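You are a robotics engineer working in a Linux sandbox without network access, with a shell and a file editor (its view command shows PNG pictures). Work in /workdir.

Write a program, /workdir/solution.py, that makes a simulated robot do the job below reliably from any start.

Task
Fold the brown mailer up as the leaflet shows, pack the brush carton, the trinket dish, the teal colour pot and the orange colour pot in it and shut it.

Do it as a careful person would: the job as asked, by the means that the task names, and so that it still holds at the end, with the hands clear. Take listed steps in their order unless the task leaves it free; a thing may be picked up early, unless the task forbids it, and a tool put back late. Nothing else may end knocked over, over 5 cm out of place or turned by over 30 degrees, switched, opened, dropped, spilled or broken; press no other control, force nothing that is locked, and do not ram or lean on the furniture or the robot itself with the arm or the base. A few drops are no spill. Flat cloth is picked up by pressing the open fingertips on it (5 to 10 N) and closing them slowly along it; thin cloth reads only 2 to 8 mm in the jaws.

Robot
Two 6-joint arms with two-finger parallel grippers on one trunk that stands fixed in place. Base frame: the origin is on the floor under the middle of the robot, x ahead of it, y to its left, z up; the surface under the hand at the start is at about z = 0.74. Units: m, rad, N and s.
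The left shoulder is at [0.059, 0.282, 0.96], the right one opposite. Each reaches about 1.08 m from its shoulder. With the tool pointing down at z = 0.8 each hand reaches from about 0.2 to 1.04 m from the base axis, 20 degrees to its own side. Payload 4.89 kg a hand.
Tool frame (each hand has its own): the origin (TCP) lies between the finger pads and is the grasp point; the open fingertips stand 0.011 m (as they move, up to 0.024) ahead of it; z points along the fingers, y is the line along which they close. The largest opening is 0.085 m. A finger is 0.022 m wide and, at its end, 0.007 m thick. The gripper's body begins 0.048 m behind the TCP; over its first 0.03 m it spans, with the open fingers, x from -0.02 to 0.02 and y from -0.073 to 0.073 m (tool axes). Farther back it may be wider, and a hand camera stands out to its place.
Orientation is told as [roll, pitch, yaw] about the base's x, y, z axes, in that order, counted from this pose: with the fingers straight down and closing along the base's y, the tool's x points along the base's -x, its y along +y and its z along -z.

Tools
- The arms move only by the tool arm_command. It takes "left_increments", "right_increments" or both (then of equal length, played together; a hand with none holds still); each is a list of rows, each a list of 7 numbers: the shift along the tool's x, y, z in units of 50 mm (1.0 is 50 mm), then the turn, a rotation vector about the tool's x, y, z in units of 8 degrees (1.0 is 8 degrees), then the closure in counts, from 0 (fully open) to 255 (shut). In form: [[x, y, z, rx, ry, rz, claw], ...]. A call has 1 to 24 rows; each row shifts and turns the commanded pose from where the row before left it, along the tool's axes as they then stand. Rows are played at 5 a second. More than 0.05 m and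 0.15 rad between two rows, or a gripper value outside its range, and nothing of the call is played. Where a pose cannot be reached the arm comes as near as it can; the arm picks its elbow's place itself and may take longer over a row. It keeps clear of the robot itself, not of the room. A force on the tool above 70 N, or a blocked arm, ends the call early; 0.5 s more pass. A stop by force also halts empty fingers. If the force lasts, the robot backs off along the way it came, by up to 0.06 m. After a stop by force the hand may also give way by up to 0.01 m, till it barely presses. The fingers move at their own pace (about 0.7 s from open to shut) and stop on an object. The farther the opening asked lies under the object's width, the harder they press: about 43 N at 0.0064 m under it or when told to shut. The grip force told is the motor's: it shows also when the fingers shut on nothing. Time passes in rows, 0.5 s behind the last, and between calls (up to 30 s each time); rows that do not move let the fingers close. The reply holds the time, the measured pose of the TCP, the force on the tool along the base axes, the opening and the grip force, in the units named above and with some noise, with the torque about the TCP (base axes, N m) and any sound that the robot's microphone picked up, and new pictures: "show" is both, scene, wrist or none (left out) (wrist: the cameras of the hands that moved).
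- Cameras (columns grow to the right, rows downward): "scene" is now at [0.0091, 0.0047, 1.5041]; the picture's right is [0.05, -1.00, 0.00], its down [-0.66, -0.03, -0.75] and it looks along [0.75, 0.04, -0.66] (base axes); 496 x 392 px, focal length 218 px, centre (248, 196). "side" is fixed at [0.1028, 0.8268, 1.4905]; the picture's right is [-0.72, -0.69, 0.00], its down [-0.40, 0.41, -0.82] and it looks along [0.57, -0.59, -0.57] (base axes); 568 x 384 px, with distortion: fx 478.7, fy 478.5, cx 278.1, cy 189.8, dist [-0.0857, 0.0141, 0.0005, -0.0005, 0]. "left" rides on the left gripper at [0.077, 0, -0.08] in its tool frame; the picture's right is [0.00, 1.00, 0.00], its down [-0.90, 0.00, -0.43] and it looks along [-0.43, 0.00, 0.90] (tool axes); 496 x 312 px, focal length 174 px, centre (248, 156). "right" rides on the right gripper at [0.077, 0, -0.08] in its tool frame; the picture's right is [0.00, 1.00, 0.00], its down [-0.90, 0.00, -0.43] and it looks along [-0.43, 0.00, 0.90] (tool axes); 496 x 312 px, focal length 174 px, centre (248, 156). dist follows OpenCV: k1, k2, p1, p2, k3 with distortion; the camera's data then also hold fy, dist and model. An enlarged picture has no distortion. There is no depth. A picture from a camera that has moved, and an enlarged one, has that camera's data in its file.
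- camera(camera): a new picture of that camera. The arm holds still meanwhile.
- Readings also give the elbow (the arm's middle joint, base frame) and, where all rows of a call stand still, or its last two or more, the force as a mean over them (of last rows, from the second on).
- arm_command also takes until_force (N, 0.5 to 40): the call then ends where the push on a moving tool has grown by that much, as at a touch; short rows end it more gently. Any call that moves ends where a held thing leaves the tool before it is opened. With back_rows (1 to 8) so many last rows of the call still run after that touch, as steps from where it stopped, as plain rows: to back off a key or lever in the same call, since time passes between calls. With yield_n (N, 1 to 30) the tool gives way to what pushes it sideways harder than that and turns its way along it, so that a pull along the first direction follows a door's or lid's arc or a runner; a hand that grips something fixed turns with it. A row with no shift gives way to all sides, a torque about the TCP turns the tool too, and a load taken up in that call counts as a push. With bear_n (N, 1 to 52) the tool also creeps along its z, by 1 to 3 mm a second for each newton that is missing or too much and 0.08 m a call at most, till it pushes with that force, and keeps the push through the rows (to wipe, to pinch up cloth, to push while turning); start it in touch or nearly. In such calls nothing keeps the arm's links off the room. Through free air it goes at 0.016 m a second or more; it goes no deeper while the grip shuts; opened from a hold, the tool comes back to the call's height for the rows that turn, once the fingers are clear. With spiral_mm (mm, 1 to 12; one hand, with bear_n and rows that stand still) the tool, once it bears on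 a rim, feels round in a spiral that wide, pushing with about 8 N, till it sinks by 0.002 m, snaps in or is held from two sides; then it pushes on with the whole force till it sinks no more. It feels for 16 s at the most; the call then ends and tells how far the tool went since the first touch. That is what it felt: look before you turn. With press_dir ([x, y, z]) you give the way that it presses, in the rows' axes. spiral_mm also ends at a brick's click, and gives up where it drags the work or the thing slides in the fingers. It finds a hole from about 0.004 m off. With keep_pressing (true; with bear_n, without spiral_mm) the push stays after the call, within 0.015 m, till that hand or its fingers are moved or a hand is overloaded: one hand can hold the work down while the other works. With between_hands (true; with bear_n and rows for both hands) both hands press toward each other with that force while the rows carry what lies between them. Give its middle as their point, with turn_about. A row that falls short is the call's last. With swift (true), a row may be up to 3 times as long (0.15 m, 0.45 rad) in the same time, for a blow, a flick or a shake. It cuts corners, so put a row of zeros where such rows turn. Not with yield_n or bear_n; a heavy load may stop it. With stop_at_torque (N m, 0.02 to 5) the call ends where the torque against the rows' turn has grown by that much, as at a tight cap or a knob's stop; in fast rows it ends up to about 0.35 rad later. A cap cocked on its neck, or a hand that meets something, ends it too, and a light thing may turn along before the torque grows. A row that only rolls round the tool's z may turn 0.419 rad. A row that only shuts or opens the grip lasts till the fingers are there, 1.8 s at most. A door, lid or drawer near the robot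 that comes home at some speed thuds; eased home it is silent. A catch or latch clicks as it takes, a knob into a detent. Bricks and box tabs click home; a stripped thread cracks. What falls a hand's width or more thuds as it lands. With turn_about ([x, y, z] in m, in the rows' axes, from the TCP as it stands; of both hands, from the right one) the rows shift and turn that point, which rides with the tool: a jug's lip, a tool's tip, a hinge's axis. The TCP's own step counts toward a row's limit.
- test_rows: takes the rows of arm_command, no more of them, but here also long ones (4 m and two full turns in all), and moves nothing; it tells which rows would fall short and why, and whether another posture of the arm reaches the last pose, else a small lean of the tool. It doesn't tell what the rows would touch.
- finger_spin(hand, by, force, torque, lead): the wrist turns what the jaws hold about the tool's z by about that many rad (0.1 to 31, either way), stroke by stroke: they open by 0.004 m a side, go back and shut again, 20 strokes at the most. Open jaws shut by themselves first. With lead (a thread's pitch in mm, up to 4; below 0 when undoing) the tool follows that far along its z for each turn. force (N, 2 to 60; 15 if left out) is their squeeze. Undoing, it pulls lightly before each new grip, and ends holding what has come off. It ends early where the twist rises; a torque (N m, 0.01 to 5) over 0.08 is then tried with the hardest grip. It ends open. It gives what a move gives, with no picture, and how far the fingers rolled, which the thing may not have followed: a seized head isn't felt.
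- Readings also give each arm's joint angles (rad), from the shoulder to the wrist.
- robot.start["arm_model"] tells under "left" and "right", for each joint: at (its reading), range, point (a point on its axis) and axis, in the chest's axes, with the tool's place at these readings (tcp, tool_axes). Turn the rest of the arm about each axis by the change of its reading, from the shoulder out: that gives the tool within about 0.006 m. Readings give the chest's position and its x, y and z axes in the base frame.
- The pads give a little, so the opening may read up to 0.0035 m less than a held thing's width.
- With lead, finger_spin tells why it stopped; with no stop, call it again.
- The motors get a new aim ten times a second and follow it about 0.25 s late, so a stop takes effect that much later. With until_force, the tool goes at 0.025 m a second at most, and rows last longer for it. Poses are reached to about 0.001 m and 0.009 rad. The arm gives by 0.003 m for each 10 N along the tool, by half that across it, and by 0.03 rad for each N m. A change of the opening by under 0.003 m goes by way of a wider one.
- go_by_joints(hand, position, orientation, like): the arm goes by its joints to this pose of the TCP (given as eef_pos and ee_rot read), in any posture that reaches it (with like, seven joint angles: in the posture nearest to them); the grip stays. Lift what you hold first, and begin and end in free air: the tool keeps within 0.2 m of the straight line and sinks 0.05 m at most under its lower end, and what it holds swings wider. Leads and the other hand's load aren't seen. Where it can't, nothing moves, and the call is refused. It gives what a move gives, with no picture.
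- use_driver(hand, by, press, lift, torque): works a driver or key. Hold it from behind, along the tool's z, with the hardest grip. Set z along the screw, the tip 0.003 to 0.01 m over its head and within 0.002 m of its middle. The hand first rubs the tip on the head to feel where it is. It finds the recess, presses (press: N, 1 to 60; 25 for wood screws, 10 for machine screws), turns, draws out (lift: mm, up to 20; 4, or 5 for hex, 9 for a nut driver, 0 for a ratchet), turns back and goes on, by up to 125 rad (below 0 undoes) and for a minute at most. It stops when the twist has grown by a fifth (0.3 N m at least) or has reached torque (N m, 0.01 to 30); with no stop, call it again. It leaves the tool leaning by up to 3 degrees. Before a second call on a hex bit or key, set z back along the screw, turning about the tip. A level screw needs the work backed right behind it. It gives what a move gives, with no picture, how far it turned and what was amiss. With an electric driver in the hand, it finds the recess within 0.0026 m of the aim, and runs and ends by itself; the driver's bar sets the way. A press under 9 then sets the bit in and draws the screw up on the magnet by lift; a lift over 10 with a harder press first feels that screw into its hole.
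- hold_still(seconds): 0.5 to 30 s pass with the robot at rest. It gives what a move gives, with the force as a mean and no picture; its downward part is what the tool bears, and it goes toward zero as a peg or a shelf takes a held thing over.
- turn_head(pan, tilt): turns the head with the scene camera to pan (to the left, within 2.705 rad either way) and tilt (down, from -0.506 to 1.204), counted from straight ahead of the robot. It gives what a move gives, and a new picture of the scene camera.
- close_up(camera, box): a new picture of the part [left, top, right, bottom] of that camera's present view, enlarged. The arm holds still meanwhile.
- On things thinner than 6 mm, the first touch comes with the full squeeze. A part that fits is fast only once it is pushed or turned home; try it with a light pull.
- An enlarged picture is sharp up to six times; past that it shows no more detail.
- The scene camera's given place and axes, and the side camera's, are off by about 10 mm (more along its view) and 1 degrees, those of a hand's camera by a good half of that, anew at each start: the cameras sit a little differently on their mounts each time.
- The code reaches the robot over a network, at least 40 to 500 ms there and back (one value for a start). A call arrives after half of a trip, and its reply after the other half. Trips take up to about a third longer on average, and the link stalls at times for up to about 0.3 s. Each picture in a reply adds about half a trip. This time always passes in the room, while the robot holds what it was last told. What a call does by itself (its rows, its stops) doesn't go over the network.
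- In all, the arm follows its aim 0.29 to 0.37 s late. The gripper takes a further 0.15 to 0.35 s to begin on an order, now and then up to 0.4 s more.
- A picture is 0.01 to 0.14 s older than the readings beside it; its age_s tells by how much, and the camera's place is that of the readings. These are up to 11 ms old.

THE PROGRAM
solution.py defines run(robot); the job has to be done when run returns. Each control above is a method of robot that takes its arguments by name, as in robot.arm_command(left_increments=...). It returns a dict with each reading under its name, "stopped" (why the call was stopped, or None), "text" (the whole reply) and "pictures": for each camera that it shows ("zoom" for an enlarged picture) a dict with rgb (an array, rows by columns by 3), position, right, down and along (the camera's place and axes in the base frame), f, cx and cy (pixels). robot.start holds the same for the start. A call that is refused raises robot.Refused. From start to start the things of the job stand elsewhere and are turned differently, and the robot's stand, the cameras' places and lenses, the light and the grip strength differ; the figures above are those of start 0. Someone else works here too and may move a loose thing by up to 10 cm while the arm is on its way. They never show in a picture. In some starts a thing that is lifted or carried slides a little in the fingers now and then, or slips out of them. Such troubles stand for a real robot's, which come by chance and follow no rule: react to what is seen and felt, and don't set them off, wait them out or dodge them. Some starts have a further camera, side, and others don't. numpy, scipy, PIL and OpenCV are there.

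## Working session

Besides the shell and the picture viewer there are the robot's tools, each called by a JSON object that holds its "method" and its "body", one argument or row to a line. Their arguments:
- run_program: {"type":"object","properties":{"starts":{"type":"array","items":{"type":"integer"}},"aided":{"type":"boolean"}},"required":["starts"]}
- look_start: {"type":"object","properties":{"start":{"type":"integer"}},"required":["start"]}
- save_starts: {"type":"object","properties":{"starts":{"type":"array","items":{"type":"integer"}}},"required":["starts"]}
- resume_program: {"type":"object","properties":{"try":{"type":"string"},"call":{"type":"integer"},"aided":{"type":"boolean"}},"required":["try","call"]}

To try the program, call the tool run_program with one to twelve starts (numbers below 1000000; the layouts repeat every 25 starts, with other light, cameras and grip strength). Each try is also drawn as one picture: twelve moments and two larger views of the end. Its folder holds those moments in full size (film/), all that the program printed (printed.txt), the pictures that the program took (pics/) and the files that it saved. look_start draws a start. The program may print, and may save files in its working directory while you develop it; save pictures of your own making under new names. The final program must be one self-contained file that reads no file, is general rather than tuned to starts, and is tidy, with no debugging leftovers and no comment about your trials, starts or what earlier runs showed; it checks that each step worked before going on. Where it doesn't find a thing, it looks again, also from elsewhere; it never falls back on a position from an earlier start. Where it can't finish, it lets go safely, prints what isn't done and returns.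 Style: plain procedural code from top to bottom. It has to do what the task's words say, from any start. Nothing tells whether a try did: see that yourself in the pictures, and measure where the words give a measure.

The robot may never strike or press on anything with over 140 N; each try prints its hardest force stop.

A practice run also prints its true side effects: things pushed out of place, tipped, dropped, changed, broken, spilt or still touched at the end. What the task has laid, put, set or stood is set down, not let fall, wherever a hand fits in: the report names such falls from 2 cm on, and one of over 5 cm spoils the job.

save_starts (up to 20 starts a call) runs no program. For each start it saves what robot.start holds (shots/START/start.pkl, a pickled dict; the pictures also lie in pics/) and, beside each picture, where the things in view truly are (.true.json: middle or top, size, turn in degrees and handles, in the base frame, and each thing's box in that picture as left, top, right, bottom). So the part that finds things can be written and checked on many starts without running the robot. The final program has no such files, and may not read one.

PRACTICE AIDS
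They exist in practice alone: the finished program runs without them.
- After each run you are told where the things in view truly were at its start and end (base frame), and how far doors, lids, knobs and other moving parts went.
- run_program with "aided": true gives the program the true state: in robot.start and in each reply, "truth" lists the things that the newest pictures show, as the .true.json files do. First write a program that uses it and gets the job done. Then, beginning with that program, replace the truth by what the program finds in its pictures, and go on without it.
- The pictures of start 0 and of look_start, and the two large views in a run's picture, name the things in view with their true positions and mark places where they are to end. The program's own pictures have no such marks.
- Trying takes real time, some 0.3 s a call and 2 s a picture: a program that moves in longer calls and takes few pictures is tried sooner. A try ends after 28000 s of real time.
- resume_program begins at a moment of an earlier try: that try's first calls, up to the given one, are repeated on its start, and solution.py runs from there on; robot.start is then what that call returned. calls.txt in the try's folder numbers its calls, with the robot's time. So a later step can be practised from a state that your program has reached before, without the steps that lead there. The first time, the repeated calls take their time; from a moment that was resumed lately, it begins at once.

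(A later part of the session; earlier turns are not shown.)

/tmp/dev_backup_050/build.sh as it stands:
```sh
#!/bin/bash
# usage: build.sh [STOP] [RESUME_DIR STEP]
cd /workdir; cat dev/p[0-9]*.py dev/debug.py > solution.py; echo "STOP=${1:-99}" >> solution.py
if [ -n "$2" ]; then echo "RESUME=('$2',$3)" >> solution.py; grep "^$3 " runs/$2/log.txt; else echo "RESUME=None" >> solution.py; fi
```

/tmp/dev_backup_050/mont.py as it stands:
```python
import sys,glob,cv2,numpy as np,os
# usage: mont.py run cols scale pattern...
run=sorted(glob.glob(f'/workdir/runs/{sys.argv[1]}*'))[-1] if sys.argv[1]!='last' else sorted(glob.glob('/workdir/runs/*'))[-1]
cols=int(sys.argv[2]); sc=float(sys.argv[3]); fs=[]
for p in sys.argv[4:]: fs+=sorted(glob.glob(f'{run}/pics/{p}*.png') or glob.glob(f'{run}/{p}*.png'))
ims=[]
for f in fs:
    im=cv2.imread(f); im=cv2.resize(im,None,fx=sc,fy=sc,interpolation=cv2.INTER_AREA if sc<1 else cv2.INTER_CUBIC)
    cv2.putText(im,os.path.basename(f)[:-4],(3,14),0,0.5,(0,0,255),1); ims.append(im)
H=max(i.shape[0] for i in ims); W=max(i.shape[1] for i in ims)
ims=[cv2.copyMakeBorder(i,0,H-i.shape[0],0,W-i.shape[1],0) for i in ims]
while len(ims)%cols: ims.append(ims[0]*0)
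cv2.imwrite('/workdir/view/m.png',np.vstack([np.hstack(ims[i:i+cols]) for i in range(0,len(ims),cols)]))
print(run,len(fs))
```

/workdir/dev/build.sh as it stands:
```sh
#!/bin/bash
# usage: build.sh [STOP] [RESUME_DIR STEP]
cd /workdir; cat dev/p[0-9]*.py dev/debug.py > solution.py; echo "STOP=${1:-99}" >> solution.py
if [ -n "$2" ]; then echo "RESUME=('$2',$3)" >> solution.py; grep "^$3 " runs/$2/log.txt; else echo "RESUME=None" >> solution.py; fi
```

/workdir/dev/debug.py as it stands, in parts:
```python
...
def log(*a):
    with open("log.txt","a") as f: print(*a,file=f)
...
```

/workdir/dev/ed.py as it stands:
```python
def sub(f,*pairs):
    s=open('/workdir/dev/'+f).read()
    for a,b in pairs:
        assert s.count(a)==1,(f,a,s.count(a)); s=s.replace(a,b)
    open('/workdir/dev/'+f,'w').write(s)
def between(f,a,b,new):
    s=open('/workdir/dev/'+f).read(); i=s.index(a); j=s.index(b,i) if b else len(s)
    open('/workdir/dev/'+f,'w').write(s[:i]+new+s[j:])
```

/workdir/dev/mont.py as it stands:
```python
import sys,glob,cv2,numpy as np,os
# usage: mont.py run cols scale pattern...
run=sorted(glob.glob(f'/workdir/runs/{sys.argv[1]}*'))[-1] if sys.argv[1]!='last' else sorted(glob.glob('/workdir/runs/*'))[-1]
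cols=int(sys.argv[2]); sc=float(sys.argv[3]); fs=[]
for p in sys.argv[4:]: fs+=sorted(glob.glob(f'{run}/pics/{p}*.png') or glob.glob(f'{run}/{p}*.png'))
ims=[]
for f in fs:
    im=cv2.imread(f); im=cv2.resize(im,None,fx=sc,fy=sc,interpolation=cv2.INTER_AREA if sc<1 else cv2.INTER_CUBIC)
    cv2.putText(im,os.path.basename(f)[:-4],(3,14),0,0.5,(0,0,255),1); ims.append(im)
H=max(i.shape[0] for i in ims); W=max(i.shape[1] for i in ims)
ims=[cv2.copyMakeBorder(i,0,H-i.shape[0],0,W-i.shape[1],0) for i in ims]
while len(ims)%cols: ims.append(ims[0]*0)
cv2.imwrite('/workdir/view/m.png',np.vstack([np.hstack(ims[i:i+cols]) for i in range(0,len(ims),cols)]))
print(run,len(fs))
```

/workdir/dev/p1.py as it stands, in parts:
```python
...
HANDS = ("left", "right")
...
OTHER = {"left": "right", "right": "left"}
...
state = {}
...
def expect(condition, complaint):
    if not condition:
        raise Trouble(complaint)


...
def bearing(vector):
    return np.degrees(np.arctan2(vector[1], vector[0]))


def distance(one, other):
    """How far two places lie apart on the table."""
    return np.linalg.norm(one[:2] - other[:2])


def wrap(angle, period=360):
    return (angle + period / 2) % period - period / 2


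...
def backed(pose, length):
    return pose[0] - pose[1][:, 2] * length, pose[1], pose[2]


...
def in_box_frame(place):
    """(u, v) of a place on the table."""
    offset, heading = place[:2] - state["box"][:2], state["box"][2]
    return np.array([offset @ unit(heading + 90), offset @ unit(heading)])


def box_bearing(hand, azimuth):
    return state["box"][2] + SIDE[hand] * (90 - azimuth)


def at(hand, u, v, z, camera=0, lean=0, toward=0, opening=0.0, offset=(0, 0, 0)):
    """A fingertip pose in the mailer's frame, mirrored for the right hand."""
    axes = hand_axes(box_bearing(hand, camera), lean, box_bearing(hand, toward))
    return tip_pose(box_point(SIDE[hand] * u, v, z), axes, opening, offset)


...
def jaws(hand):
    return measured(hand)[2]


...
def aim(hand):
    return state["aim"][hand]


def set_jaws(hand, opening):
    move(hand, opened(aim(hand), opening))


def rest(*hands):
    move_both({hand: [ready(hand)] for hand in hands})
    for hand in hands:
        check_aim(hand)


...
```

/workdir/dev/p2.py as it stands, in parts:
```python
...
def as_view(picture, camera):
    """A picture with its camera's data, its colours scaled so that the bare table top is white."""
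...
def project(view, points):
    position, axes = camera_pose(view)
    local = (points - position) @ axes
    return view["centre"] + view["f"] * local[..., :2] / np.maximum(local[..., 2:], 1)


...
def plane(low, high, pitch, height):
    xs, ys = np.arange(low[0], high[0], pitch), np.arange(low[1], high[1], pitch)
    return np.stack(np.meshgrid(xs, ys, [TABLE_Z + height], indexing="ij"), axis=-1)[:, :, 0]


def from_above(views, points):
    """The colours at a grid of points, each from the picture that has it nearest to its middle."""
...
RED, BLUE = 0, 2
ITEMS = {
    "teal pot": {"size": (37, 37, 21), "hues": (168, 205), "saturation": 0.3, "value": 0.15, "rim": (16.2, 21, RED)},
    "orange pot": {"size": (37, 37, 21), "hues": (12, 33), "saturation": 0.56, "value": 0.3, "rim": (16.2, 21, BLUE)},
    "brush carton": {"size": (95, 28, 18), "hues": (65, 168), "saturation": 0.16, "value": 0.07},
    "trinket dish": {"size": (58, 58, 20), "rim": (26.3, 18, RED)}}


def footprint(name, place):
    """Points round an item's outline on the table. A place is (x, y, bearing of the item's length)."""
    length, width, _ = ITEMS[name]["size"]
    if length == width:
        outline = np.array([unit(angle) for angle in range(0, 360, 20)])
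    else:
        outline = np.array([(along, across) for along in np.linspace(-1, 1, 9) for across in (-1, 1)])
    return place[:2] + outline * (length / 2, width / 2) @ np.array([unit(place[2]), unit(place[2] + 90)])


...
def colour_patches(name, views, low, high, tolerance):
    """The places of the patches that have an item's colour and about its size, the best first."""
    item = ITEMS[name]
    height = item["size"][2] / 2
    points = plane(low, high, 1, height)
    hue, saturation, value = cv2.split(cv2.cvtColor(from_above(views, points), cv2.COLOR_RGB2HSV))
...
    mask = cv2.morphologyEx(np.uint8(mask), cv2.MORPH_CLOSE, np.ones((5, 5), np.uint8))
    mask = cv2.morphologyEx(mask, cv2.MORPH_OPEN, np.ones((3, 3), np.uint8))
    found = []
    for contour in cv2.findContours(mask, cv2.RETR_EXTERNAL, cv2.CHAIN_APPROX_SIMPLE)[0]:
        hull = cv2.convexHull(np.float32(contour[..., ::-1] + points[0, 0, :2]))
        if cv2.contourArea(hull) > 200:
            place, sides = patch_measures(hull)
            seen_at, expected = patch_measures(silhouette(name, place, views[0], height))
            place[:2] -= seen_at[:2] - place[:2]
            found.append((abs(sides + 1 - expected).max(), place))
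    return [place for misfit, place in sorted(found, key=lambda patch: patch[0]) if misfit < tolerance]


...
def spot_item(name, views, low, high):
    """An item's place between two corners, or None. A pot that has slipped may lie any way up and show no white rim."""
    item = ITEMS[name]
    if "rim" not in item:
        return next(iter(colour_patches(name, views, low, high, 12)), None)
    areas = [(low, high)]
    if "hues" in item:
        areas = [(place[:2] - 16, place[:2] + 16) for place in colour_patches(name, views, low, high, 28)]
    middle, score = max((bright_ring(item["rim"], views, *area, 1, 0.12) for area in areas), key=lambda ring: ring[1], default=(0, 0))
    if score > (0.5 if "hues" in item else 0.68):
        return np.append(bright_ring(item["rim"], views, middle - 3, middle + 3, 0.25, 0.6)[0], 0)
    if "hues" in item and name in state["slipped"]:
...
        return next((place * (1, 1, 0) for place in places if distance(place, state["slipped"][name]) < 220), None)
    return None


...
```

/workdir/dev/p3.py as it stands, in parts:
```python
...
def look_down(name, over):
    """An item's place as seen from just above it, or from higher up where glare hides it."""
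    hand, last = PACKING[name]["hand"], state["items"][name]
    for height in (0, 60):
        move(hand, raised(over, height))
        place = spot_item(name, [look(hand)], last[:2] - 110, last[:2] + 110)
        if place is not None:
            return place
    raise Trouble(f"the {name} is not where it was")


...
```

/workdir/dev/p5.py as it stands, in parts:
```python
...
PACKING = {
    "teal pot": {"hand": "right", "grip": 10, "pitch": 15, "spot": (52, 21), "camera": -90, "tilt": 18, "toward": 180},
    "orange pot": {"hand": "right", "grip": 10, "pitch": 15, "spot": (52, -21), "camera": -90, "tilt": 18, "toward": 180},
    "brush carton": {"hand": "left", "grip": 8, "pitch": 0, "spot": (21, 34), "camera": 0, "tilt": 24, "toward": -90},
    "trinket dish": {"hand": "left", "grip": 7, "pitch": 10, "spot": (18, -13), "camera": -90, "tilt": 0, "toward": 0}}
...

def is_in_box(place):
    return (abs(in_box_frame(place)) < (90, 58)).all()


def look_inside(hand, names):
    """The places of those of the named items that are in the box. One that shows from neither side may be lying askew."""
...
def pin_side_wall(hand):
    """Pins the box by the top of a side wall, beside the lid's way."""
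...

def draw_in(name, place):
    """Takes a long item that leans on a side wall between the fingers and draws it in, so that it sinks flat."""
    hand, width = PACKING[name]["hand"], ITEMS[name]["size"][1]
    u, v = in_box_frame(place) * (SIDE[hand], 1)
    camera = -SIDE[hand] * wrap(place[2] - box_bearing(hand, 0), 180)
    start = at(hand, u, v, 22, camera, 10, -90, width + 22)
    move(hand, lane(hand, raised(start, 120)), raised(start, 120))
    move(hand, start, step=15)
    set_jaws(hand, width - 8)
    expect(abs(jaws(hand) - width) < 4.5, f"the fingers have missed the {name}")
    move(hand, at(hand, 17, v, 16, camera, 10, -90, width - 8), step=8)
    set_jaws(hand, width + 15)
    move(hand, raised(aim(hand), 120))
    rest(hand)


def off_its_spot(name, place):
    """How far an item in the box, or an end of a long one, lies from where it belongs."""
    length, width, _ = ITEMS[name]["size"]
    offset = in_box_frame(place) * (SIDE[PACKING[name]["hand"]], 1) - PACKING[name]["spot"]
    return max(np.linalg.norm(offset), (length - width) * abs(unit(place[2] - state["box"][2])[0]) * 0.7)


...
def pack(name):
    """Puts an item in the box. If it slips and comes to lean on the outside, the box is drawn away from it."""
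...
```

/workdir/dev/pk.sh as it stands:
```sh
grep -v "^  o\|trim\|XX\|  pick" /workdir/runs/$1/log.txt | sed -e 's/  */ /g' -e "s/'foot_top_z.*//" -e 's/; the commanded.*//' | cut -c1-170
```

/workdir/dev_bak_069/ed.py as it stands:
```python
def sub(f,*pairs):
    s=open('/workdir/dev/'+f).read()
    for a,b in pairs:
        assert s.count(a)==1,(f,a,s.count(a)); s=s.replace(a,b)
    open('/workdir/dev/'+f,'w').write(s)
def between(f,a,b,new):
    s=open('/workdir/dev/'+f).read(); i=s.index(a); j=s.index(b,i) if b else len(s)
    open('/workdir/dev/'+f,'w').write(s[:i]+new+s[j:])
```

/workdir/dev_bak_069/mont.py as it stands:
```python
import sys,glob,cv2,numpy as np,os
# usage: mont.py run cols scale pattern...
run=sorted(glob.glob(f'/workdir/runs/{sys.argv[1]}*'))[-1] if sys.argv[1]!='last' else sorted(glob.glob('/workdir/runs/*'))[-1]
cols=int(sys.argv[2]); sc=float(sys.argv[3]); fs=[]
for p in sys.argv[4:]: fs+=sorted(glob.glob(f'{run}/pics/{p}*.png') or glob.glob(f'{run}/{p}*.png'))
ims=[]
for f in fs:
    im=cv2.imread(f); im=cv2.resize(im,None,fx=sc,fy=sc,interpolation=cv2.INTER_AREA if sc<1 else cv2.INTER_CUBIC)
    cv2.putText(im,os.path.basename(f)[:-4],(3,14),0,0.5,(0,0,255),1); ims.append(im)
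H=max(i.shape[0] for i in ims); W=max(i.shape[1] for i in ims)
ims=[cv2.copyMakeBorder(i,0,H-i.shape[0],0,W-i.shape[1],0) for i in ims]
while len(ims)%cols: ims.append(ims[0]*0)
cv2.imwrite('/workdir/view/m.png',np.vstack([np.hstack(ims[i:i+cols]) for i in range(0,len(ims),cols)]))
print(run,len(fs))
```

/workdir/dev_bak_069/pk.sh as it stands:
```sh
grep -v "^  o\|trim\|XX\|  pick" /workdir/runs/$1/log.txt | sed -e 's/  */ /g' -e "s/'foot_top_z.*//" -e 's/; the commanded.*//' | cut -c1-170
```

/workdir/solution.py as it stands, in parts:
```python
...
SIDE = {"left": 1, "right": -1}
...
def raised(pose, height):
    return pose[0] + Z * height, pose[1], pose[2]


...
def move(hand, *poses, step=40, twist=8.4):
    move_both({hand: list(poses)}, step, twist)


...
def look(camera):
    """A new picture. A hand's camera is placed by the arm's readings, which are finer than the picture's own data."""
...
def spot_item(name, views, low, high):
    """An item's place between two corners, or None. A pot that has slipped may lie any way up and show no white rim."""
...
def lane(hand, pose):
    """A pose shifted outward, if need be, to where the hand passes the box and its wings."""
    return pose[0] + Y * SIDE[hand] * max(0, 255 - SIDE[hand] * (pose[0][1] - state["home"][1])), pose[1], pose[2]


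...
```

{"method": "resume_program", "body": {
  "try": "061_start16",
  "call": 329,
  "aided": true
}}

```text
start 16: the program ran to its end; ended at 727 s after 178 calls; force stops 0; side effects: brush carton was let fall 4 cm into its place; picture: runs/073_start16/film.png
truly, at the start (base frame, m): brown mailer middle [0.704, -0.083, 0.741], turned -89.0 degrees; brush carton middle [0.694, 0.261, 0.749], turned -156.0 degrees; brown mailer inside top [0.708, -0.083, 0.742], turned -89.0 degrees; trinket dish middle [0.912, 0.156, 0.75], turned 25.0 degrees; colour pot middle [0.976, -0.249, 0.75], turned -16.0 degrees; colour pot middle [0.851, -0.302, 0.75], turned 145.0 degrees; letter d block middle [0.68, 0.405, 0.76], turned 94.0 degrees; letter a block middle [0.74, 0.405, 0.76], turned -85.0 degrees; letter e block middle [0.68, 0.455, 0.76], turned -93.0 degrees; brown mailer left inner wall middle [0.701, 0.093, 0.741], turned to 0.0 degrees (shut 90.0, open 0.0); brass thumb nut middle [0.83, 0.315, 0.746], turned -90.0 degrees; letter m block middle [0.74, 0.455, 0.76], turned -92.0 degrees; brown mailer left wall top middle [0.701, 0.064, 0.741], turned to 0.0 degrees (shut 90.0, open 0.0); letter h block middle [0.68, 0.505, 0.76], turned -87.0 degrees; brown mailer left front ear middle [0.62, 0.028, 0.741], turned to -0.0 degrees (shut 90.0, open 0.0); brown mailer left outer wall middle [0.702, 0.035, 0.741], turned to -0.0 degrees (shut 90.0, open 0.0)
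truly, at the end (base frame, m): brown mailer middle [0.658, -0.095, 0.741], turned -90.0 degrees; brush carton middle [0.658, 0.065, 0.749], turned 90.0 degrees; brown mailer inside top [0.662, -0.095, 0.742], turned -90.0 degrees; trinket dish middle [0.912, 0.156, 0.75], turned 25.0 degrees; colour pot middle [0.677, -0.145, 0.752], turned -14.0 degrees; colour pot middle [0.64, -0.144, 0.752], turned -141.0 degrees; letter d block middle [0.68, 0.405, 0.76], turned 94.0 degrees; letter e block middle [0.68, 0.455, 0.76], turned -93.0 degrees; letter h block middle [0.68, 0.505, 0.76], turned -87.0 degrees; letter a block middle [0.68, 0.555, 0.76], turned -94.0 degrees; pouring collar middle [0.69, -0.55, 0.746], turned -90.0 degrees; type tray middle [0.71, 0.505, 0.745], turned -90.0 degrees; letter a block middle [0.74, 0.405, 0.76], turned -85.0 degrees; letter m block middle [0.74, 0.455, 0.76], turned -92.0 degrees; letter k block middle [0.74, 0.505, 0.76], turned -86.0 degrees; brown mailer right lid wing middle [0.721, -0.198, 0.852], turned to 0.1 degrees (shut 90.0, open 0.0)
truly, parts that move: brown mailer left inner wall turns from 90 (shut) to 0 (open) degrees: 0 at the start, 0 to 90.4 on the way, 90.4 at the end; brown mailer left wall top turns from 90 (shut) to 0 (open) degrees: 0 at the start, 0 to 88.8 on the way, 88.8 at the end; brown mailer left front ear turns from 90 (shut) to 0 (open) degrees: -0 at the start, -0 to 89.5 on the way, 89.4 at the end; brown mailer left outer wall turns from 90 (shut) to 0 (open) degrees: -0 at the start, -0 to 89.5 on the way, 89.5 at the end; brown mailer right lid wing turns from 90 (shut) to 0 (open) degrees: 0.1 at the start, 0.1 to 0.1 on the way, 0.1 at the end; brown mailer left lid wing turns from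 90 (shut) to 0 (open) degrees: 0.7 at the start, 0.7 to 0.7 on the way, 0.7 at the end; brown mailer right wall top turns from 90 (shut) to 0 (open) degrees: 87.5 at the start, 87.5 to 87.5 on the way, 87.5 at the end; brown mailer right outer wall turns from 90 (shut) to 0 (open) degrees: 89.5 at the start, 89.5 to 89.5 on the way, 89.5 at the end
pack: dropped
pack: dropped
pack: the brush carton is not where it was
pack: the brush carton is not where it was
pack: the brush carton is not where it was
Not done: pack brush carton; pack trinket dish; fold wing left; fold wing right; fold tuck flap; shut lid; press lid; step aside
```

```bash
cd /workdir; sh dev/pk.sh 073_start16
```

```text
10 pack('teal pot',) #329 t0
 in tp[-50 20] | td[194 251 10] cp[-50 19 12]
11 pack('orange pot',) #355 t549
 MM #373 colour pot now at [ 649. -255. 750.] {'yaw': -141.0, 'tilt': 180, 
 DD dropped orange pot 90 | td[194 251 10] cp[-50 19 12] cp[-214 -16 10]t180
 TT dropped
11 pack('orange pot',) #381 t578
 in tp[-50 20] op[-48 -18] | td[194 251 10] cp[-50 19 12] cp[-50 -18 12]t180
12 pack('brush carton',) #407 t611
 MM #425 brush carton now at [658. 74. 782.] {'yaw': 91.0, 'tilt': 50, 
 DD dropped brush carton 108 | bc[114 -4 42]t50y0 td[194 251 10] cp[-50 19 12] cp[-49 -18 12]t180
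 TT dropped
12 pack('brush carton',) #433 t642
 in tp[-51 20] op[-49 -18] | bc[115 -4 42]t50y0 td[194 251 10] cp[-50 19 12] cp[-49 -18 12]t180
 MM #454 brush carton now at [658. 65. 749.] {'yaw': 90.0, 'tilt': 0, 
 TT the brush carton is not where it was
12 pack('brush carton',) #473 t691
 TT the brush carton is not where it was
12 pack('brush carton',) #490 t708
 TT the brush carton is not where it was
end 726.5
```

```bash
cd /workdir; ls runs/073_start16/pics | grep png | tail -12 | tr '\n' ' '; f=$(ls runs/073_start16/pics | grep left.png | tail -2 | sed 's/.png//' | tr '\n' ' '); python3 dev/mont.py 073_start16 2 1.3 $f
```

```text
530_left.png 531_right.png 534_left.png 536_left.png 544_zoom.png 545_zoom.png 546_zoom.png 547_zoom.png 548_left.png 549_right.png 552_left.png 554_left.png /workdir/runs/073_start16 2
```

View /workdir/view/m.png

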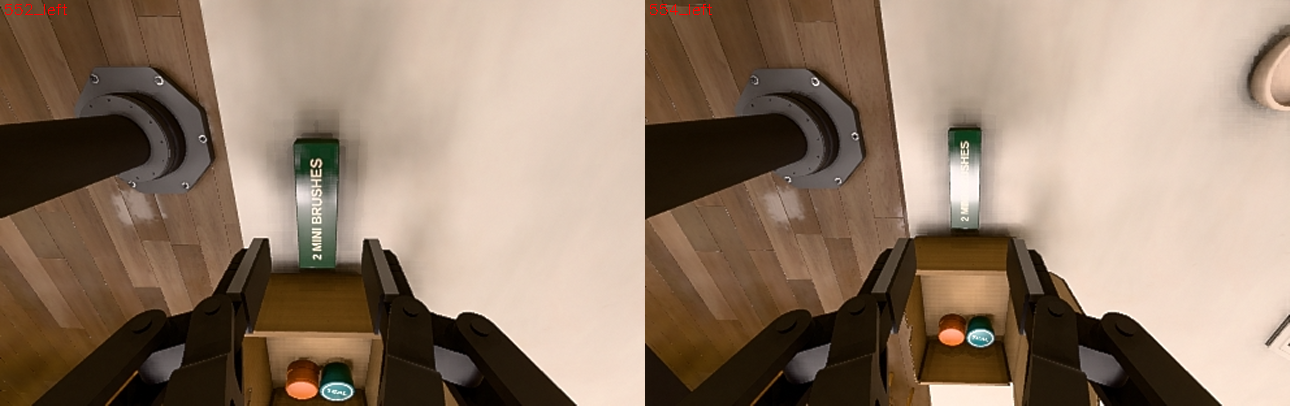

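```bash
cd /workdir; python3 - <<'E'
import sys; sys.path.insert(0,'dev')
from ed import *
sub('p3.py',('''or from higher up where glare hides it."""''','''or from elsewhere if glare hides it."""'''),
('''    for height in (0, 60):
        move(hand, raised(over, height))
        place = spot_item(name, [look(hand)], last[:2] - 110, last[:2] + 110)
        if place is not None:
            return place
''','''    for shift in ((0, 0, 0), (0, 0, 60), (-70, 0, 60), (0, SIDE[hand] * 70, 60)):
        move(hand, (over[0] + shift, *over[1:]))
        place = spot_item(name, [look(hand)], last[:2] - 110, last[:2] + 110)
        if place is not None:
            if any(shift[:2]):
                move(hand, raised(over, 60))
            return place
'''))
E
dev/build.sh 14 061_start16 10; echo "MAXFAIL=7; DROP={'brush carton':[108,65],'trinket dish':[98]}" >> solution.py; python3 -c "import ast;ast.parse(open('solution.py').read())"
```

```text
10 pack('teal pot',) #329 t512
```

{"method": "resume_program", "body": {
  "try": "061_start16",
  "call": 329,
  "aided": true
}}

```text
start 16: the program ran to its end; ended at 1442 s after 664 calls; force stops 0; side effects: none; picture: runs/074_start16/film.png
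truly, at the start (base frame, m): brown mailer middle [0.704, -0.083, 0.741], turned -89.0 degrees; brush carton middle [0.694, 0.261, 0.749], turned -156.0 degrees; brown mailer inside top [0.708, -0.083, 0.742], turned -89.0 degrees; trinket dish middle [0.912, 0.156, 0.75], turned 25.0 degrees; colour pot middle [0.976, -0.249, 0.75], turned -16.0 degrees; colour pot middle [0.851, -0.302, 0.75], turned 145.0 degrees; letter d block middle [0.68, 0.405, 0.76], turned 94.0 degrees; letter a block middle [0.74, 0.405, 0.76], turned -85.0 degrees; letter e block middle [0.68, 0.455, 0.76], turned -93.0 degrees; brown mailer left inner wall middle [0.701, 0.093, 0.741], turned to 0.0 degrees (shut 90.0, open 0.0); brass thumb nut middle [0.83, 0.315, 0.746], turned -90.0 degrees; letter m block middle [0.74, 0.455, 0.76], turned -92.0 degrees; brown mailer left wall top middle [0.701, 0.064, 0.741], turned to 0.0 degrees (shut 90.0, open 0.0); letter h block middle [0.68, 0.505, 0.76], turned -87.0 degrees; brown mailer left front ear middle [0.62, 0.028, 0.741], turned to -0.0 degrees (shut 90.0, open 0.0); brown mailer left outer wall middle [0.702, 0.035, 0.741], turned to -0.0 degrees (shut 90.0, open 0.0)
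truly, at the end (base frame, m): brown mailer middle [0.658, -0.096, 0.741], turned -91.0 degrees; brush carton middle [0.693, -0.076, 0.751], turned 88.0 degrees; brown mailer inside top [0.662, -0.096, 0.742], turned -91.0 degrees; trinket dish middle [0.635, 0.113, 0.75], turned -26.0 degrees; colour pot middle [0.679, -0.144, 0.752], turned -15.0 degrees; colour pot middle [0.635, -0.145, 0.752], turned 145.0 degrees; letter d block middle [0.68, 0.405, 0.76], turned 94.0 degrees; letter e block middle [0.68, 0.455, 0.76], turned -93.0 degrees; letter h block middle [0.68, 0.505, 0.76], turned -87.0 degrees; letter a block middle [0.68, 0.555, 0.76], turned -94.0 degrees; pouring collar middle [0.69, -0.55, 0.746], turned -90.0 degrees; type tray middle [0.71, 0.505, 0.745], turned -90.0 degrees; letter a block middle [0.74, 0.405, 0.76], turned -85.0 degrees; letter m block middle [0.74, 0.455, 0.76], turned -92.0 degrees; letter k block middle [0.74, 0.505, 0.76], turned -86.0 degrees; brown mailer right lid wing middle [0.721, -0.2, 0.852], turned to 0.1 degrees (shut 90.0, open 0.0)
truly, parts that move: brown mailer left inner wall turns from 90 (shut) to 0 (open) degrees: 0 at the start, 0 to 90.4 on the way, 90.4 at the end; brown mailer left wall top turns from 90 (shut) to 0 (open) degrees: 0 at the start, 0 to 88.8 on the way, 88.8 at the end; brown mailer left front ear turns from 90 (shut) to 0 (open) degrees: -0 at the start, -0 to 89.5 on the way, 89.5 at the end; brown mailer left outer wall turns from 90 (shut) to 0 (open) degrees: -0 at the start, -0 to 89.5 on the way, 89.5 at the end; brown mailer right lid wing turns from 90 (shut) to 0 (open) degrees: 0.1 at the start, 0.1 to 0.1 on the way, 0.1 at the end; brown mailer left lid wing turns from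 90 (shut) to 0 (open) degrees: 0.7 at the start, 0.7 to 0.7 on the way, 0.7 at the end; brown mailer right wall top turns from 90 (shut) to 0 (open) degrees: 87.5 at the start, 87.2 to 87.5 on the way, 87.2 at the end; brown mailer right outer wall turns from 90 (shut) to 0 (open) degrees: 89.5 at the start, 89.5 to 90 on the way, 89.5 at the end
pack: dropped
pack: dropped
put_back: the brush carton has slipped out
pack: dropped
pack: the trinket dish is not in the box
pack: the trinket dish is not in the box
pack: the trinket dish is not in the box
Not done: pack trinket dish; fold wing left; fold wing right; fold tuck flap; shut lid; press lid; step aside
```

```bash
cd /workdir; sh dev/pk.sh 074_start16
```

```text
10 pack('teal pot',) #329 t0
 in tp[-49 21] | td[194 251 10] cp[-49 20 12]
11 pack('orange pot',) #355 t549
 in tp[-49 21] op[-49 -22] | td[194 251 10] cp[-49 20 12] cp[-49 -23 12]
12 pack('brush carton',) #381 t583
 MM #399 brush carton now at [659. 77. 781.] {'yaw': 91.0, 'tilt': 47, 
 DD dropped brush carton 108 | bc[117 -2 41]t47y0 td[194 251 10] cp[-49 20 12] cp[-49 -23 12]
 TT dropped
12 pack('brush carton',) #407 t615
 in tp[-49 20] op[-50 -23] | bc[118 -3 41]t47y0 td[194 251 10] cp[-49 20 12] cp[-49 -23 12]
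 MM #428 brush carton now at [659. 70. 749.] {'yaw': 90.0, 'tilt': 0, 
 DD dropped brush carton 65 | bc[59 -2 42]t45y2 td[256 250 10] cp[-49 21 12] cp[-49 -23 12]
 TT dropped
12 pack('brush carton',) #464 t688
 in tp[-48 21] op[-49 -23] bc[69 4] | bc[59 -2 42]t45y2 td[256 250 10] cp[-48 21 12] cp[-49 -23 12]
 SS draw in brush carton #475
 MM #479 colour pot now at [ 681. -197. 752.] {'yaw': -15.0, 'tilt': 0, 
 MM #479 colour pot now at [ 638. -198. 752.] {'yaw': 145.0, 'tilt': 0, 
 in tp[-49 21] op[-50 -23] bc[67 6] | bc[57 -1 41]t43y-3 cp[-49 21 12] cp[-49 -23 12]
 SS draw in brush carton #495
 MM #499 colour pot now at [ 680. -242. 752.] {'yaw': -14.0, 'tilt': 0, 
 MM #499 colour pot now at [ 637. -243. 752.] {'yaw': 146.0, 'tilt': 0, 
 in tp[-49 21] op[-50 -22] bc[63 10] | bc[53 3 40]t40y-2 cp[-48 21 12] cp[-49 -22 12]
 SS draw in brush carton #515
 in tp[-49 21] op[-50 -23] bc[44 12] | bc[37 9 11]y0 cp[-48 20 12] cp[-49 -23 12]
 SS slide brush carton #529
 in tp[-49 22] op[-50 -22] bc[19 35] | bc[20 33 11]y-1 cp[-49 21 12] cp[-49 -22 12]
13 pack('trinket dish',) #589 t862
 MM #607 trinket dish now at [635. 113. 750.] {'yaw': -26.0, 'tilt': 180, 
 DD dropped trinket dish 98 | bc[20 33 11]y-1 td[153 -22 10]t180 cp[-48 20 12] cp[-49 -23 12]
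 TT dropped
13 pack('trinket dish',) #615 t894
 in tp[-49 21] op[-50 -22] bc[19 34] | bc[20 33 11]y-1 td[153 -22 10]t180 cp[-48 20 12] cp[-49 -23 12]
 in tp[-48 21] op[-50 -22] bc[19 35] | bc[21 34 11]y-1 td[209 -27 10]t180 cp[-48 21 12] cp[-49 -23 12]
 in tp[-48 21] op[-50 -23] bc[19 35] | bc[20 34 11]y-1 td[209 -27 10]t180 cp[-48 21 12] cp[-49 -23 12]
 in tp[-48 21] op[-50 -23] bc[19 35] | bc[21 34 11]y-1 td[209 -27 10]t180 cp[-48 21 12] cp[-49 -23 12]
 TT the trinket dish is not in the box
13 pack('trinket dish',) #747 t1084
 in tp[-48 21] op[-49 -23] bc[19 35] | bc[21 34 11]y-1 td[209 -28 10]t180 cp[-48 21 12] cp[-49 -23 12]
 in tp[-48 21] op[-49 -23] bc[19 35] | bc[21 34 11]y-1 td[209 -27 10]t180 cp[-48 21 12] cp[-49 -23 12]
 in tp[-48 22] op[-50 -22] bc[19 35] | bc[21 34 11]y-1 td[209 -27 10]t180 cp[-48 21 12] cp[-49 -23 12]
 in tp[-48 21] op[-50 -23] bc[19 35] | bc[21 34 11]y-1 td[209 -28 10]t180 cp[-48 21 12] cp[-49 -23 12]
 TT the trinket dish is not in the box
13 pack('trinket dish',) #870 t1263
 in tp[-48 21] op[-50 -23] bc[19 35] | bc[20 34 11]y-1 td[209 -27 10]t180 cp[-48 21 12] cp[-49 -23 12]
 in tp[-48 22] op[-50 -22] bc[19 35] | bc[21 34 11]y-1 td[209 -27 10]t180 cp[-48 21 12] cp[-49 -23 12]
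 in tp[-48 21] op[-50 -23] bc[19 35] | bc[20 34 11]y-1 td[208 -27 10]t180 cp[-48 21 12] cp[-49 -23 12]
 in tp[-48 21] op[-50 -23] bc[19 35] | bc[21 33 11]y-1 td[208 -28 10]t180 cp[-48 21 12] cp[-49 -23 12]
 TT the trinket dish is not in the box
end 1441.7
```

```bash
cd /workdir; ls runs/074_start16/pics | grep png | awk -F_ '$1>655 && $1<730' | tr '\n' ' '; python3 - <<'E'
import glob,os
fs=[os.path.basename(f)[:-4] for f in sorted(glob.glob('/workdir/runs/074_start16/pics/*.png')) if 660<int(os.path.basename(f).split('_')[0])<700]
os.system('python3 dev/mont.py 074_start16 4 0.8 '+' '.join(fs[:12]))
E
```

```text
659_zoom.png 660_left.png 661_right.png 666_zoom.png 673_zoom.png 674_zoom.png 675_zoom.png 678_left.png 682_left.png 686_right.png 691_right.png 693_zoom.png 694_left.png 695_right.png 698_left.png 701_left.png 704_zoom.png 705_left.png 706_right.png 713_zoom.png 714_zoom.png 715_zoom.png 718_left.png 722_left.png 727_right.png /workdir/runs/074_start16 12
```

View /workdir/view/m.png

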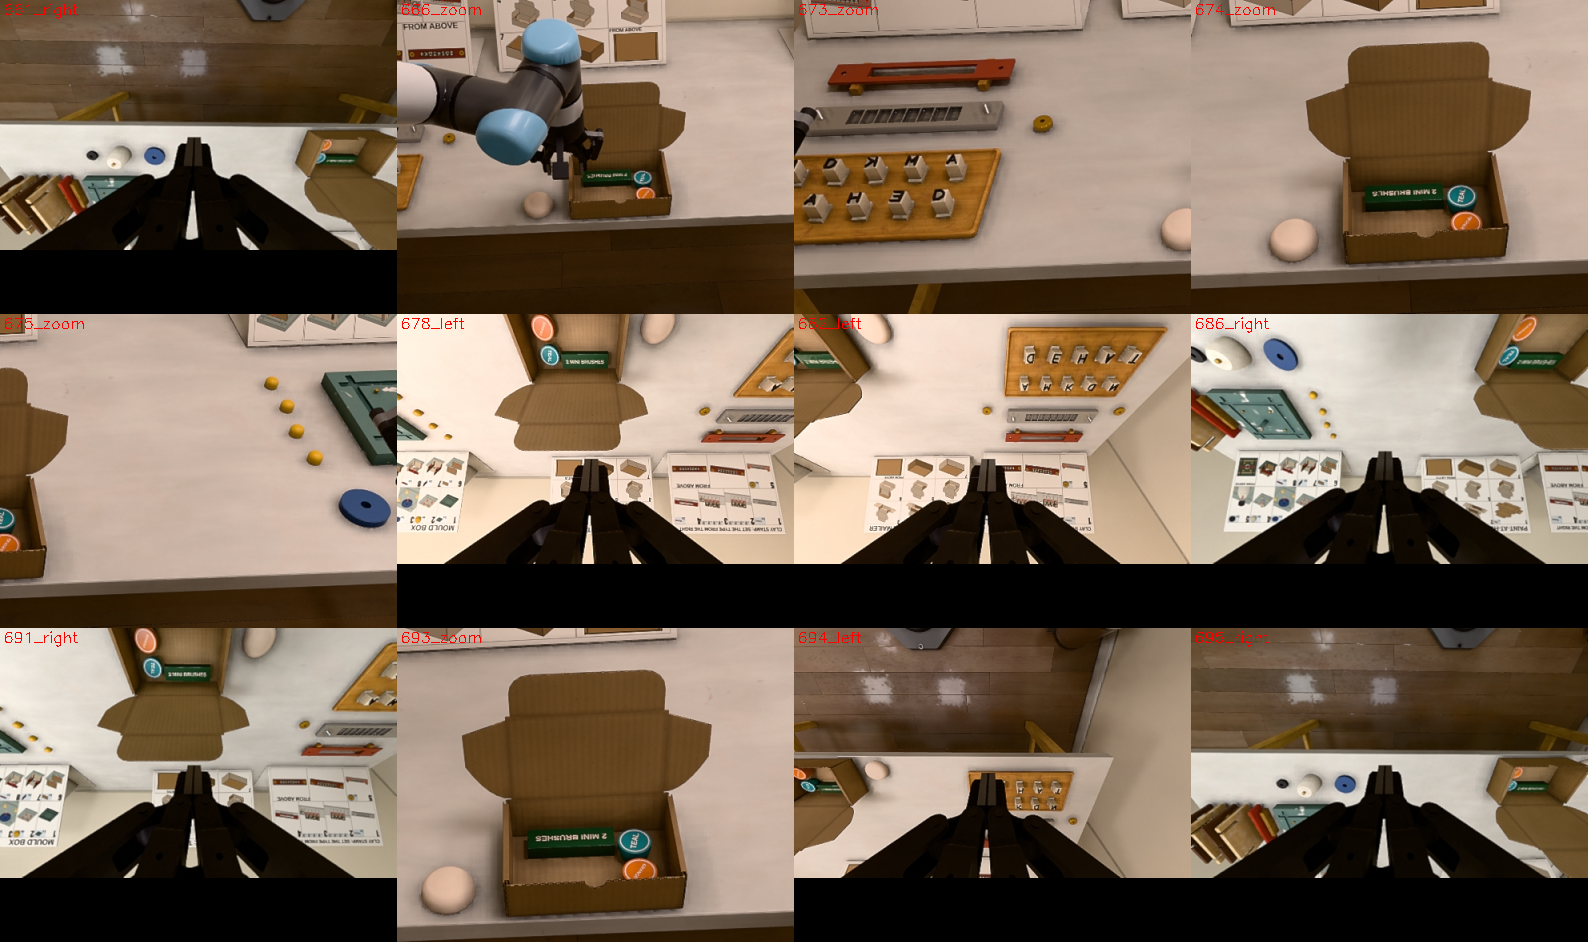

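```bash
cd /workdir; python3 - <<'E'
import sys; sys.path.insert(0,'dev')
from ed import *
between('p2.py','ITEMS = {','\n\ndef footprint','''ITEMS = {
    "teal pot": {"size": (37, 37, 21), "hsv": ((168, 0.3, 0.15), (205, 1, 9)), "rim": (16.2, 21, RED)},
    "orange pot": {"size": (37, 37, 21), "hsv": ((12, 0.56, 0.3), (33, 1, 9)), "rim": (16.2, 21, BLUE)},
    "brush carton": {"size": (95, 28, 18), "hsv": ((65, 0.16, 0.07), (168, 1, 9))},
    "trinket dish": {"size": (58, 58, 20), "hsv": ((0, 0.11, 0.5), (40, 0.36, 9)), "rim": (26.3, 18, RED)}}
''')
sub('p2.py',('''    hue, saturation, value = cv2.split(cv2.cvtColor(from_above(views, points), cv2.COLOR_RGB2HSV))
    mask = (hue > item["hues"][0]) & (hue < item["hues"][1]) & (saturation > item["saturation"]) & (value > item["value"])
    mask = cv2.morphologyEx(np.uint8(mask), cv2.MORPH_CLOSE, np.ones((5, 5), np.uint8))
''','''    mask = cv2.inRange(cv2.cvtColor(from_above(views, points), cv2.COLOR_RGB2HSV), *np.array(item["hsv"], float))
    mask = cv2.morphologyEx(mask, cv2.MORPH_CLOSE, np.ones((5, 5), np.uint8))
'''),('''    if "hues" in item:
        areas''','''    vivid = name != "trinket dish"
    if vivid:
        areas'''),('''(0.5 if "hues" in item else 0.68)''','''(0.5 if vivid else 0.68)'''),('''    if "hues" in item and name in state["slipped"]:''','''    if name in state["slipped"]:'''),
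("A pot that has slipped may lie any way up and show no white rim.","A round one that has slipped may lie any way up and show no bright rim."))
E
sed -n '/^RED, BLUE/,/^def footprint/p' dev/p2.py; cat > dev/t_dish2.py <<'E'
import sys,glob,json,pickle,os
src="".join(open(f).read() for f in sorted(glob.glob('/workdir/dev/p[0-9]*.py'))); exec(src)
np.set_printoptions(precision=2,suppress=True,linewidth=200)
def load(f):
    p=json.load(open(f[:-4]+'.json')); p["rgb"]=cv2.imread(f)[...,::-1]; return p
tiles=[]
def show(run,lo,hi,true):
    out=[]
    for f in sorted(glob.glob(f'/workdir/runs/{run}/pics/*.png')):
        n,cam=os.path.basename(f)[:-4].split('_')
        if lo<=int(n)<=hi and cam in('zoom','left'):
            v=as_view(load(f),'scene' if cam=='zoom' else cam); px=project(v,np.append(true[:2],750))
            if (px<30).any() or (px>np.array(v['rgb'].shape[1::-1])-30).any(): continue
            P=colour_patches('trinket dish',[v],true[:2]-150,true[:2]+150,20)
            rgb=from_above([v],plane(true[:2]-50,true[:2]+50,1,10)); hsv=cv2.cvtColor(rgb,cv2.COLOR_RGB2HSV)
            m=cv2.inRange(hsv,*np.array(ITEMS['trinket dish']['hsv'],float))
            tiles.append(np.vstack([np.uint8(np.clip(rgb*200,0,255))[...,::-1],np.dstack([m]*3)]))
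            out.append(f"{n}{cam[0]}:"+",".join(f"{distance(p,true):.0f}" for p in P))
    print(run,*out)
s,_,_=pickle.load(open('/workdir/runs/074_start16/state13r.pkl','rb')); state.update(s); show('074_start16',673,730,np.array([635.,113]))
for d in sorted(glob.glob('/workdir/runs/067*')):
    run=os.path.basename(d); s,_,_=pickle.load(open(f'{d}/state13.pkl','rb')); state.update(s)
    L=open(f'{d}/log.txt').read(); c0=int(re.search(r'\n13 pack.*?#(\d+)',L).group(1))
    fs=[int(os.path.basename(f).split('_')[0]) for f in sorted(glob.glob(f'{d}/pics/*.png'))]
    n0=sorted(fs)[-48]; show(run,n0-14,n0+6,state['items']['trinket dish'])
while len(tiles)%14: tiles.append(tiles[0]*0)
cv2.imwrite('/workdir/view/m.png',np.vstack([np.hstack(tiles[i:i+14]) for i in range(0,len(tiles),14)]))
E
python3 dev/t_dish2.py
```

```text
RED, BLUE = 0, 2
ITEMS = {
    "teal pot": {"size": (37, 37, 21), "hsv": ((168, 0.3, 0.15), (205, 1, 9)), "rim": (16.2, 21, RED)},
    "orange pot": {"size": (37, 37, 21), "hsv": ((12, 0.56, 0.3), (33, 1, 9)), "rim": (16.2, 21, BLUE)},
    "brush carton": {"size": (95, 28, 18), "hsv": ((65, 0.16, 0.07), (168, 1, 9))},
    "trinket dish": {"size": (58, 58, 20), "hsv": ((0, 0.11, 0.5), (40, 0.36, 9)), "rim": (26.3, 18, RED)}}


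def footprint(name, place):
074_start16 674z:4 693z:3 694l: 698l:103,121 701l:122 704z:3 705l:101,10 714z:4
067_start0 480z:3 484l: 488l:
067_start1 493z:3 497l: 501l:
067_start11 512z:3 516l: 520l:3
067_start14 536z: 537l: 550l:
067_start15 477l:3 480z:4 481z: 484l: 488l:2
067_start18 481z: 485l: 489l:
067_start19 447l: 450z:2 454l: 458l:1
067_start5 503z:3 507l: 511l:5,98
```

View /workdir/view/m.png

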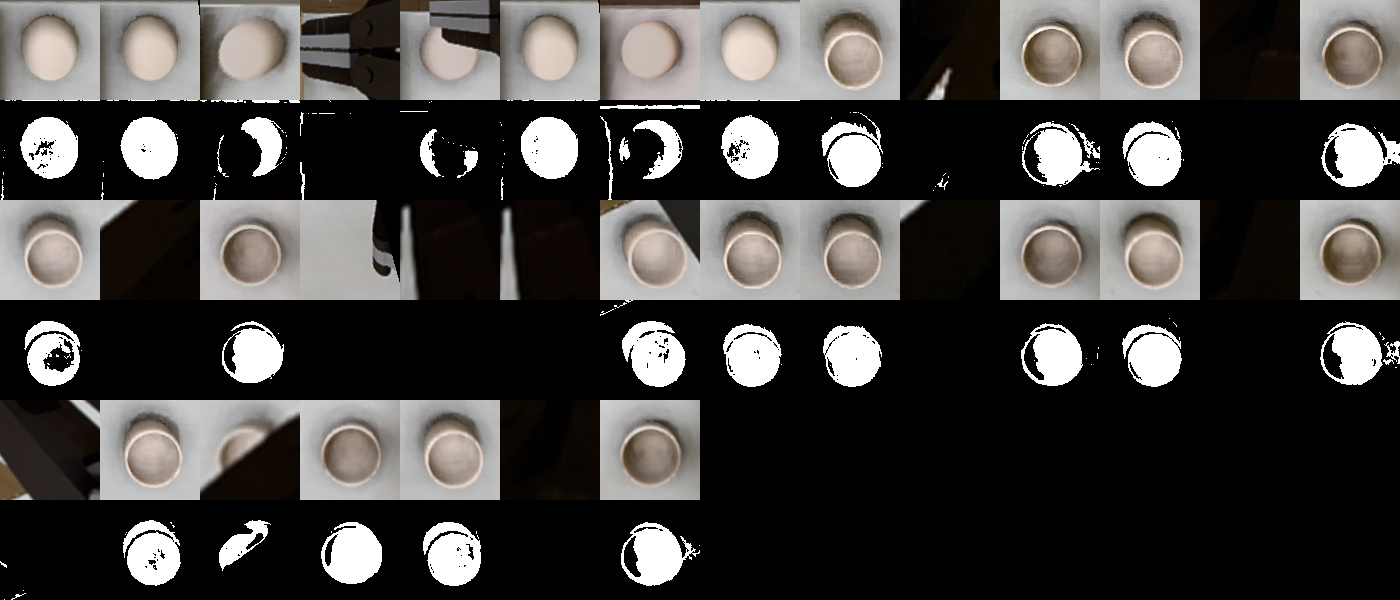

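```bash
cd /workdir; python3 - <<'E'
import sys; sys.path.insert(0,'dev')
from ed import *
sub('p2.py',('''        places = colour_patches(name, views, low, high, 20)
''','''        places = [place for place in colour_patches(name, views, low, high, 20) if vivid or not is_in_box(place)]
'''))
sub('p5.py',('''def is_in_box(place):
    return (abs(in_box_frame(place)) < (90, 58)).all()


''',''))
sub('p1.py',('''def box_bearing(''','''def is_in_box(place):
    return (abs(in_box_frame(place)) < (90, 58)).all()


def box_bearing('''))
between('p5.py','def draw_in(','\n\ndef off_its_spot','''def draw_in(name, place):
    """Takes a long item that leans on a side wall between the fingers, draws it in and lays it flat."""
    def astride(u, z, lean, opening):
        return at(hand, u, v, z, camera, np.hypot(lean, 10), bearing((lean, -10)), opening)

    hand, width = PACKING[name]["hand"], ITEMS[name]["size"][1]
    u, v = in_box_frame(place) * (SIDE[hand], 1)
    camera = -SIDE[hand] * wrap(place[2] - box_bearing(hand, 0), 180)
    pin_side_wall(OTHER[hand])
    above = astride(u - 20, 140, -20, width + 22)
    move(hand, lane(hand, above), above)
    move(hand, astride(u, 26, -20, width + 22), step=15)
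    set_jaws(hand, width - 8)
    expect(abs(jaws(hand) - width) < 4.5, f"the fingers have missed the {name}")
    move(hand, astride(24, 29, -20, width - 8), astride(24, 9, 15, width - 8), step=8, twist=5)
    set_jaws(hand, width + 15)
    move(hand, raised(aim(hand), 130))
    move(OTHER[hand], backed(aim(OTHER[hand]), 60))
    rest(*HANDS)
''')
E
sed -n '/^def draw_in/,/^def lies_free/p' dev/p5.py | tail -32; dev/build.sh 14 061_start16 10; echo "MAXFAIL=6; DROP={'brush carton':[65],'trinket dish':[98]}" >> solution.py; python3 -c "import ast;ast.parse(open('solution.py').read())"
```

```text
    move(hand, astride(24, 29, -20, width - 8), astride(24, 9, 15, width - 8), step=8, twist=5)
    set_jaws(hand, width + 15)
    move(hand, raised(aim(hand), 130))
    move(OTHER[hand], backed(aim(OTHER[hand]), 60))
    rest(*HANDS)


def off_its_spot(name, place):
    """How far an item in the box, or an end of a long one, lies from where it belongs."""
    length, width, _ = ITEMS[name]["size"]
    offset = in_box_frame(place) * (SIDE[PACKING[name]["hand"]], 1) - PACKING[name]["spot"]
    return max(np.linalg.norm(offset), (length - width) * abs(unit(place[2] - state["box"][2])[0]) * 0.7)


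def is_stowed(name):
    """Looks for an item in the box. If it has fallen in, it and any that it has shifted are slid to their spots."""
    names = [other for other in PACKING if other == name or other not in state["items"]]
    for tolerance in range(11, 21, 2):
        places = look_inside(PACKING[name]["hand"], names)
        astray = [other for other in names if other in places and off_its_spot(other, places[other]) > tolerance]
        if name not in places or not astray:
            return name in places
        stray, place = astray[-1], places[astray[-1]]
        if stray == "brush carton" and max(abs(in_box_frame(point)[0]) for point in footprint(stray, place)) > 93:
            draw_in(stray, place)
        else:
            slide_to_spot(stray, place)
        observe()
    raise Trouble("the things in the box do not lie in order")


def lies_free(name):
10 pack('teal pot',) #329 t512
```

{"method": "resume_program", "body": {
  "try": "061_start16",
  "call": 329,
  "aided": true
}}

```text
start 16: the program ran to its end; ended at 818 s after 232 calls; force stops 0; side effects: brush carton was let fall 2 cm into its place; picture: runs/075_start16/film.png
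truly, at the start (base frame, m): brown mailer middle [0.704, -0.083, 0.741], turned -89.0 degrees; brush carton middle [0.694, 0.261, 0.749], turned -156.0 degrees; brown mailer inside top [0.708, -0.083, 0.742], turned -89.0 degrees; trinket dish middle [0.912, 0.156, 0.75], turned 25.0 degrees; colour pot middle [0.976, -0.249, 0.75], turned -16.0 degrees; colour pot middle [0.851, -0.302, 0.75], turned 145.0 degrees; letter d block middle [0.68, 0.405, 0.76], turned 94.0 degrees; letter a block middle [0.74, 0.405, 0.76], turned -85.0 degrees; letter e block middle [0.68, 0.455, 0.76], turned -93.0 degrees; brown mailer left inner wall middle [0.701, 0.093, 0.741], turned to 0.0 degrees (shut 90.0, open 0.0); brass thumb nut middle [0.83, 0.315, 0.746], turned -90.0 degrees; letter m block middle [0.74, 0.455, 0.76], turned -92.0 degrees; brown mailer left wall top middle [0.701, 0.064, 0.741], turned to 0.0 degrees (shut 90.0, open 0.0); letter h block middle [0.68, 0.505, 0.76], turned -87.0 degrees; brown mailer left front ear middle [0.62, 0.028, 0.741], turned to -0.0 degrees (shut 90.0, open 0.0); brown mailer left outer wall middle [0.702, 0.035, 0.741], turned to -0.0 degrees (shut 90.0, open 0.0)
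truly, at the end (base frame, m): brown mailer middle [0.657, -0.039, 0.741], turned -89.0 degrees; brush carton middle [0.691, -0.024, 0.751], turned 89.0 degrees; brown mailer inside top [0.661, -0.039, 0.742], turned -89.0 degrees; trinket dish middle [0.648, -0.02, 0.752], turned 14.0 degrees; colour pot middle [0.677, -0.091, 0.752], turned -16.0 degrees; colour pot middle [0.636, -0.089, 0.752], turned 146.0 degrees; brown mailer left wall top middle [0.655, 0.05, 0.795], turned to 89.2 degrees (shut 90.0, open 0.0); brown mailer left front ear middle [0.622, 0.049, 0.768], turned to 89.5 degrees (shut 90.0, open 0.0); brown mailer left lid wing middle [0.719, 0.064, 0.852], turned to 0.7 degrees (shut 90.0, open 0.0); brown mailer left outer wall middle [0.655, 0.052, 0.768], turned to 89.5 degrees (shut 90.0, open 0.0); brown mailer left inner wall middle [0.655, 0.047, 0.769], turned to 90.5 degrees (shut 90.0, open 0.0); brown mailer left back ear middle [0.689, 0.05, 0.768], turned to 89.5 degrees (shut 90.0, open 0.0); brown mailer front wall middle [0.599, -0.04, 0.768], turned to 85.6 degrees (shut 90.0, open 0.0); brown mailer lid middle [0.721, -0.038, 0.85], turned to 0.6 degrees (shut 90.0, open 0.0); brown mailer tuck flap middle [0.727, -0.038, 0.928], turned to -0.0 degrees (shut 90.0, open 0.0); brown mailer back wall middle [0.715, -0.038, 0.768], turned to 85.4 degrees (shut 90.0, open 0.0)
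truly, parts that move: brown mailer left inner wall turns from 90 (shut) to 0 (open) degrees: 0 at the start, 0 to 90.9 on the way, 90.5 at the end; brown mailer left wall top turns from 90 (shut) to 0 (open) degrees: 0 at the start, 0 to 89.6 on the way, 89.2 at the end; brown mailer left front ear turns from 90 (shut) to 0 (open) degrees: -0 at the start, -0 to 89.5 on the way, 89.5 at the end; brown mailer left outer wall turns from 90 (shut) to 0 (open) degrees: -0 at the start, -0 to 89.5 on the way, 89.5 at the end; brown mailer right lid wing turns from 90 (shut) to 0 (open) degrees: 0.1 at the start, 0.1 to 0.1 on the way, 0.1 at the end; brown mailer left lid wing turns from 90 (shut) to 0 (open) degrees: 0.7 at the start, 0.7 to 0.7 on the way, 0.7 at the end; brown mailer right wall top turns from 90 (shut) to 0 (open) degrees: 87.5 at the start, 87.4 to 87.5 on the way, 87.4 at the end; brown mailer right outer wall turns from 90 (shut) to 0 (open) degrees: 89.5 at the start, 89.5 to 90.5 on the way, 89.5 at the end
pack: dropped
pack: dropped
```

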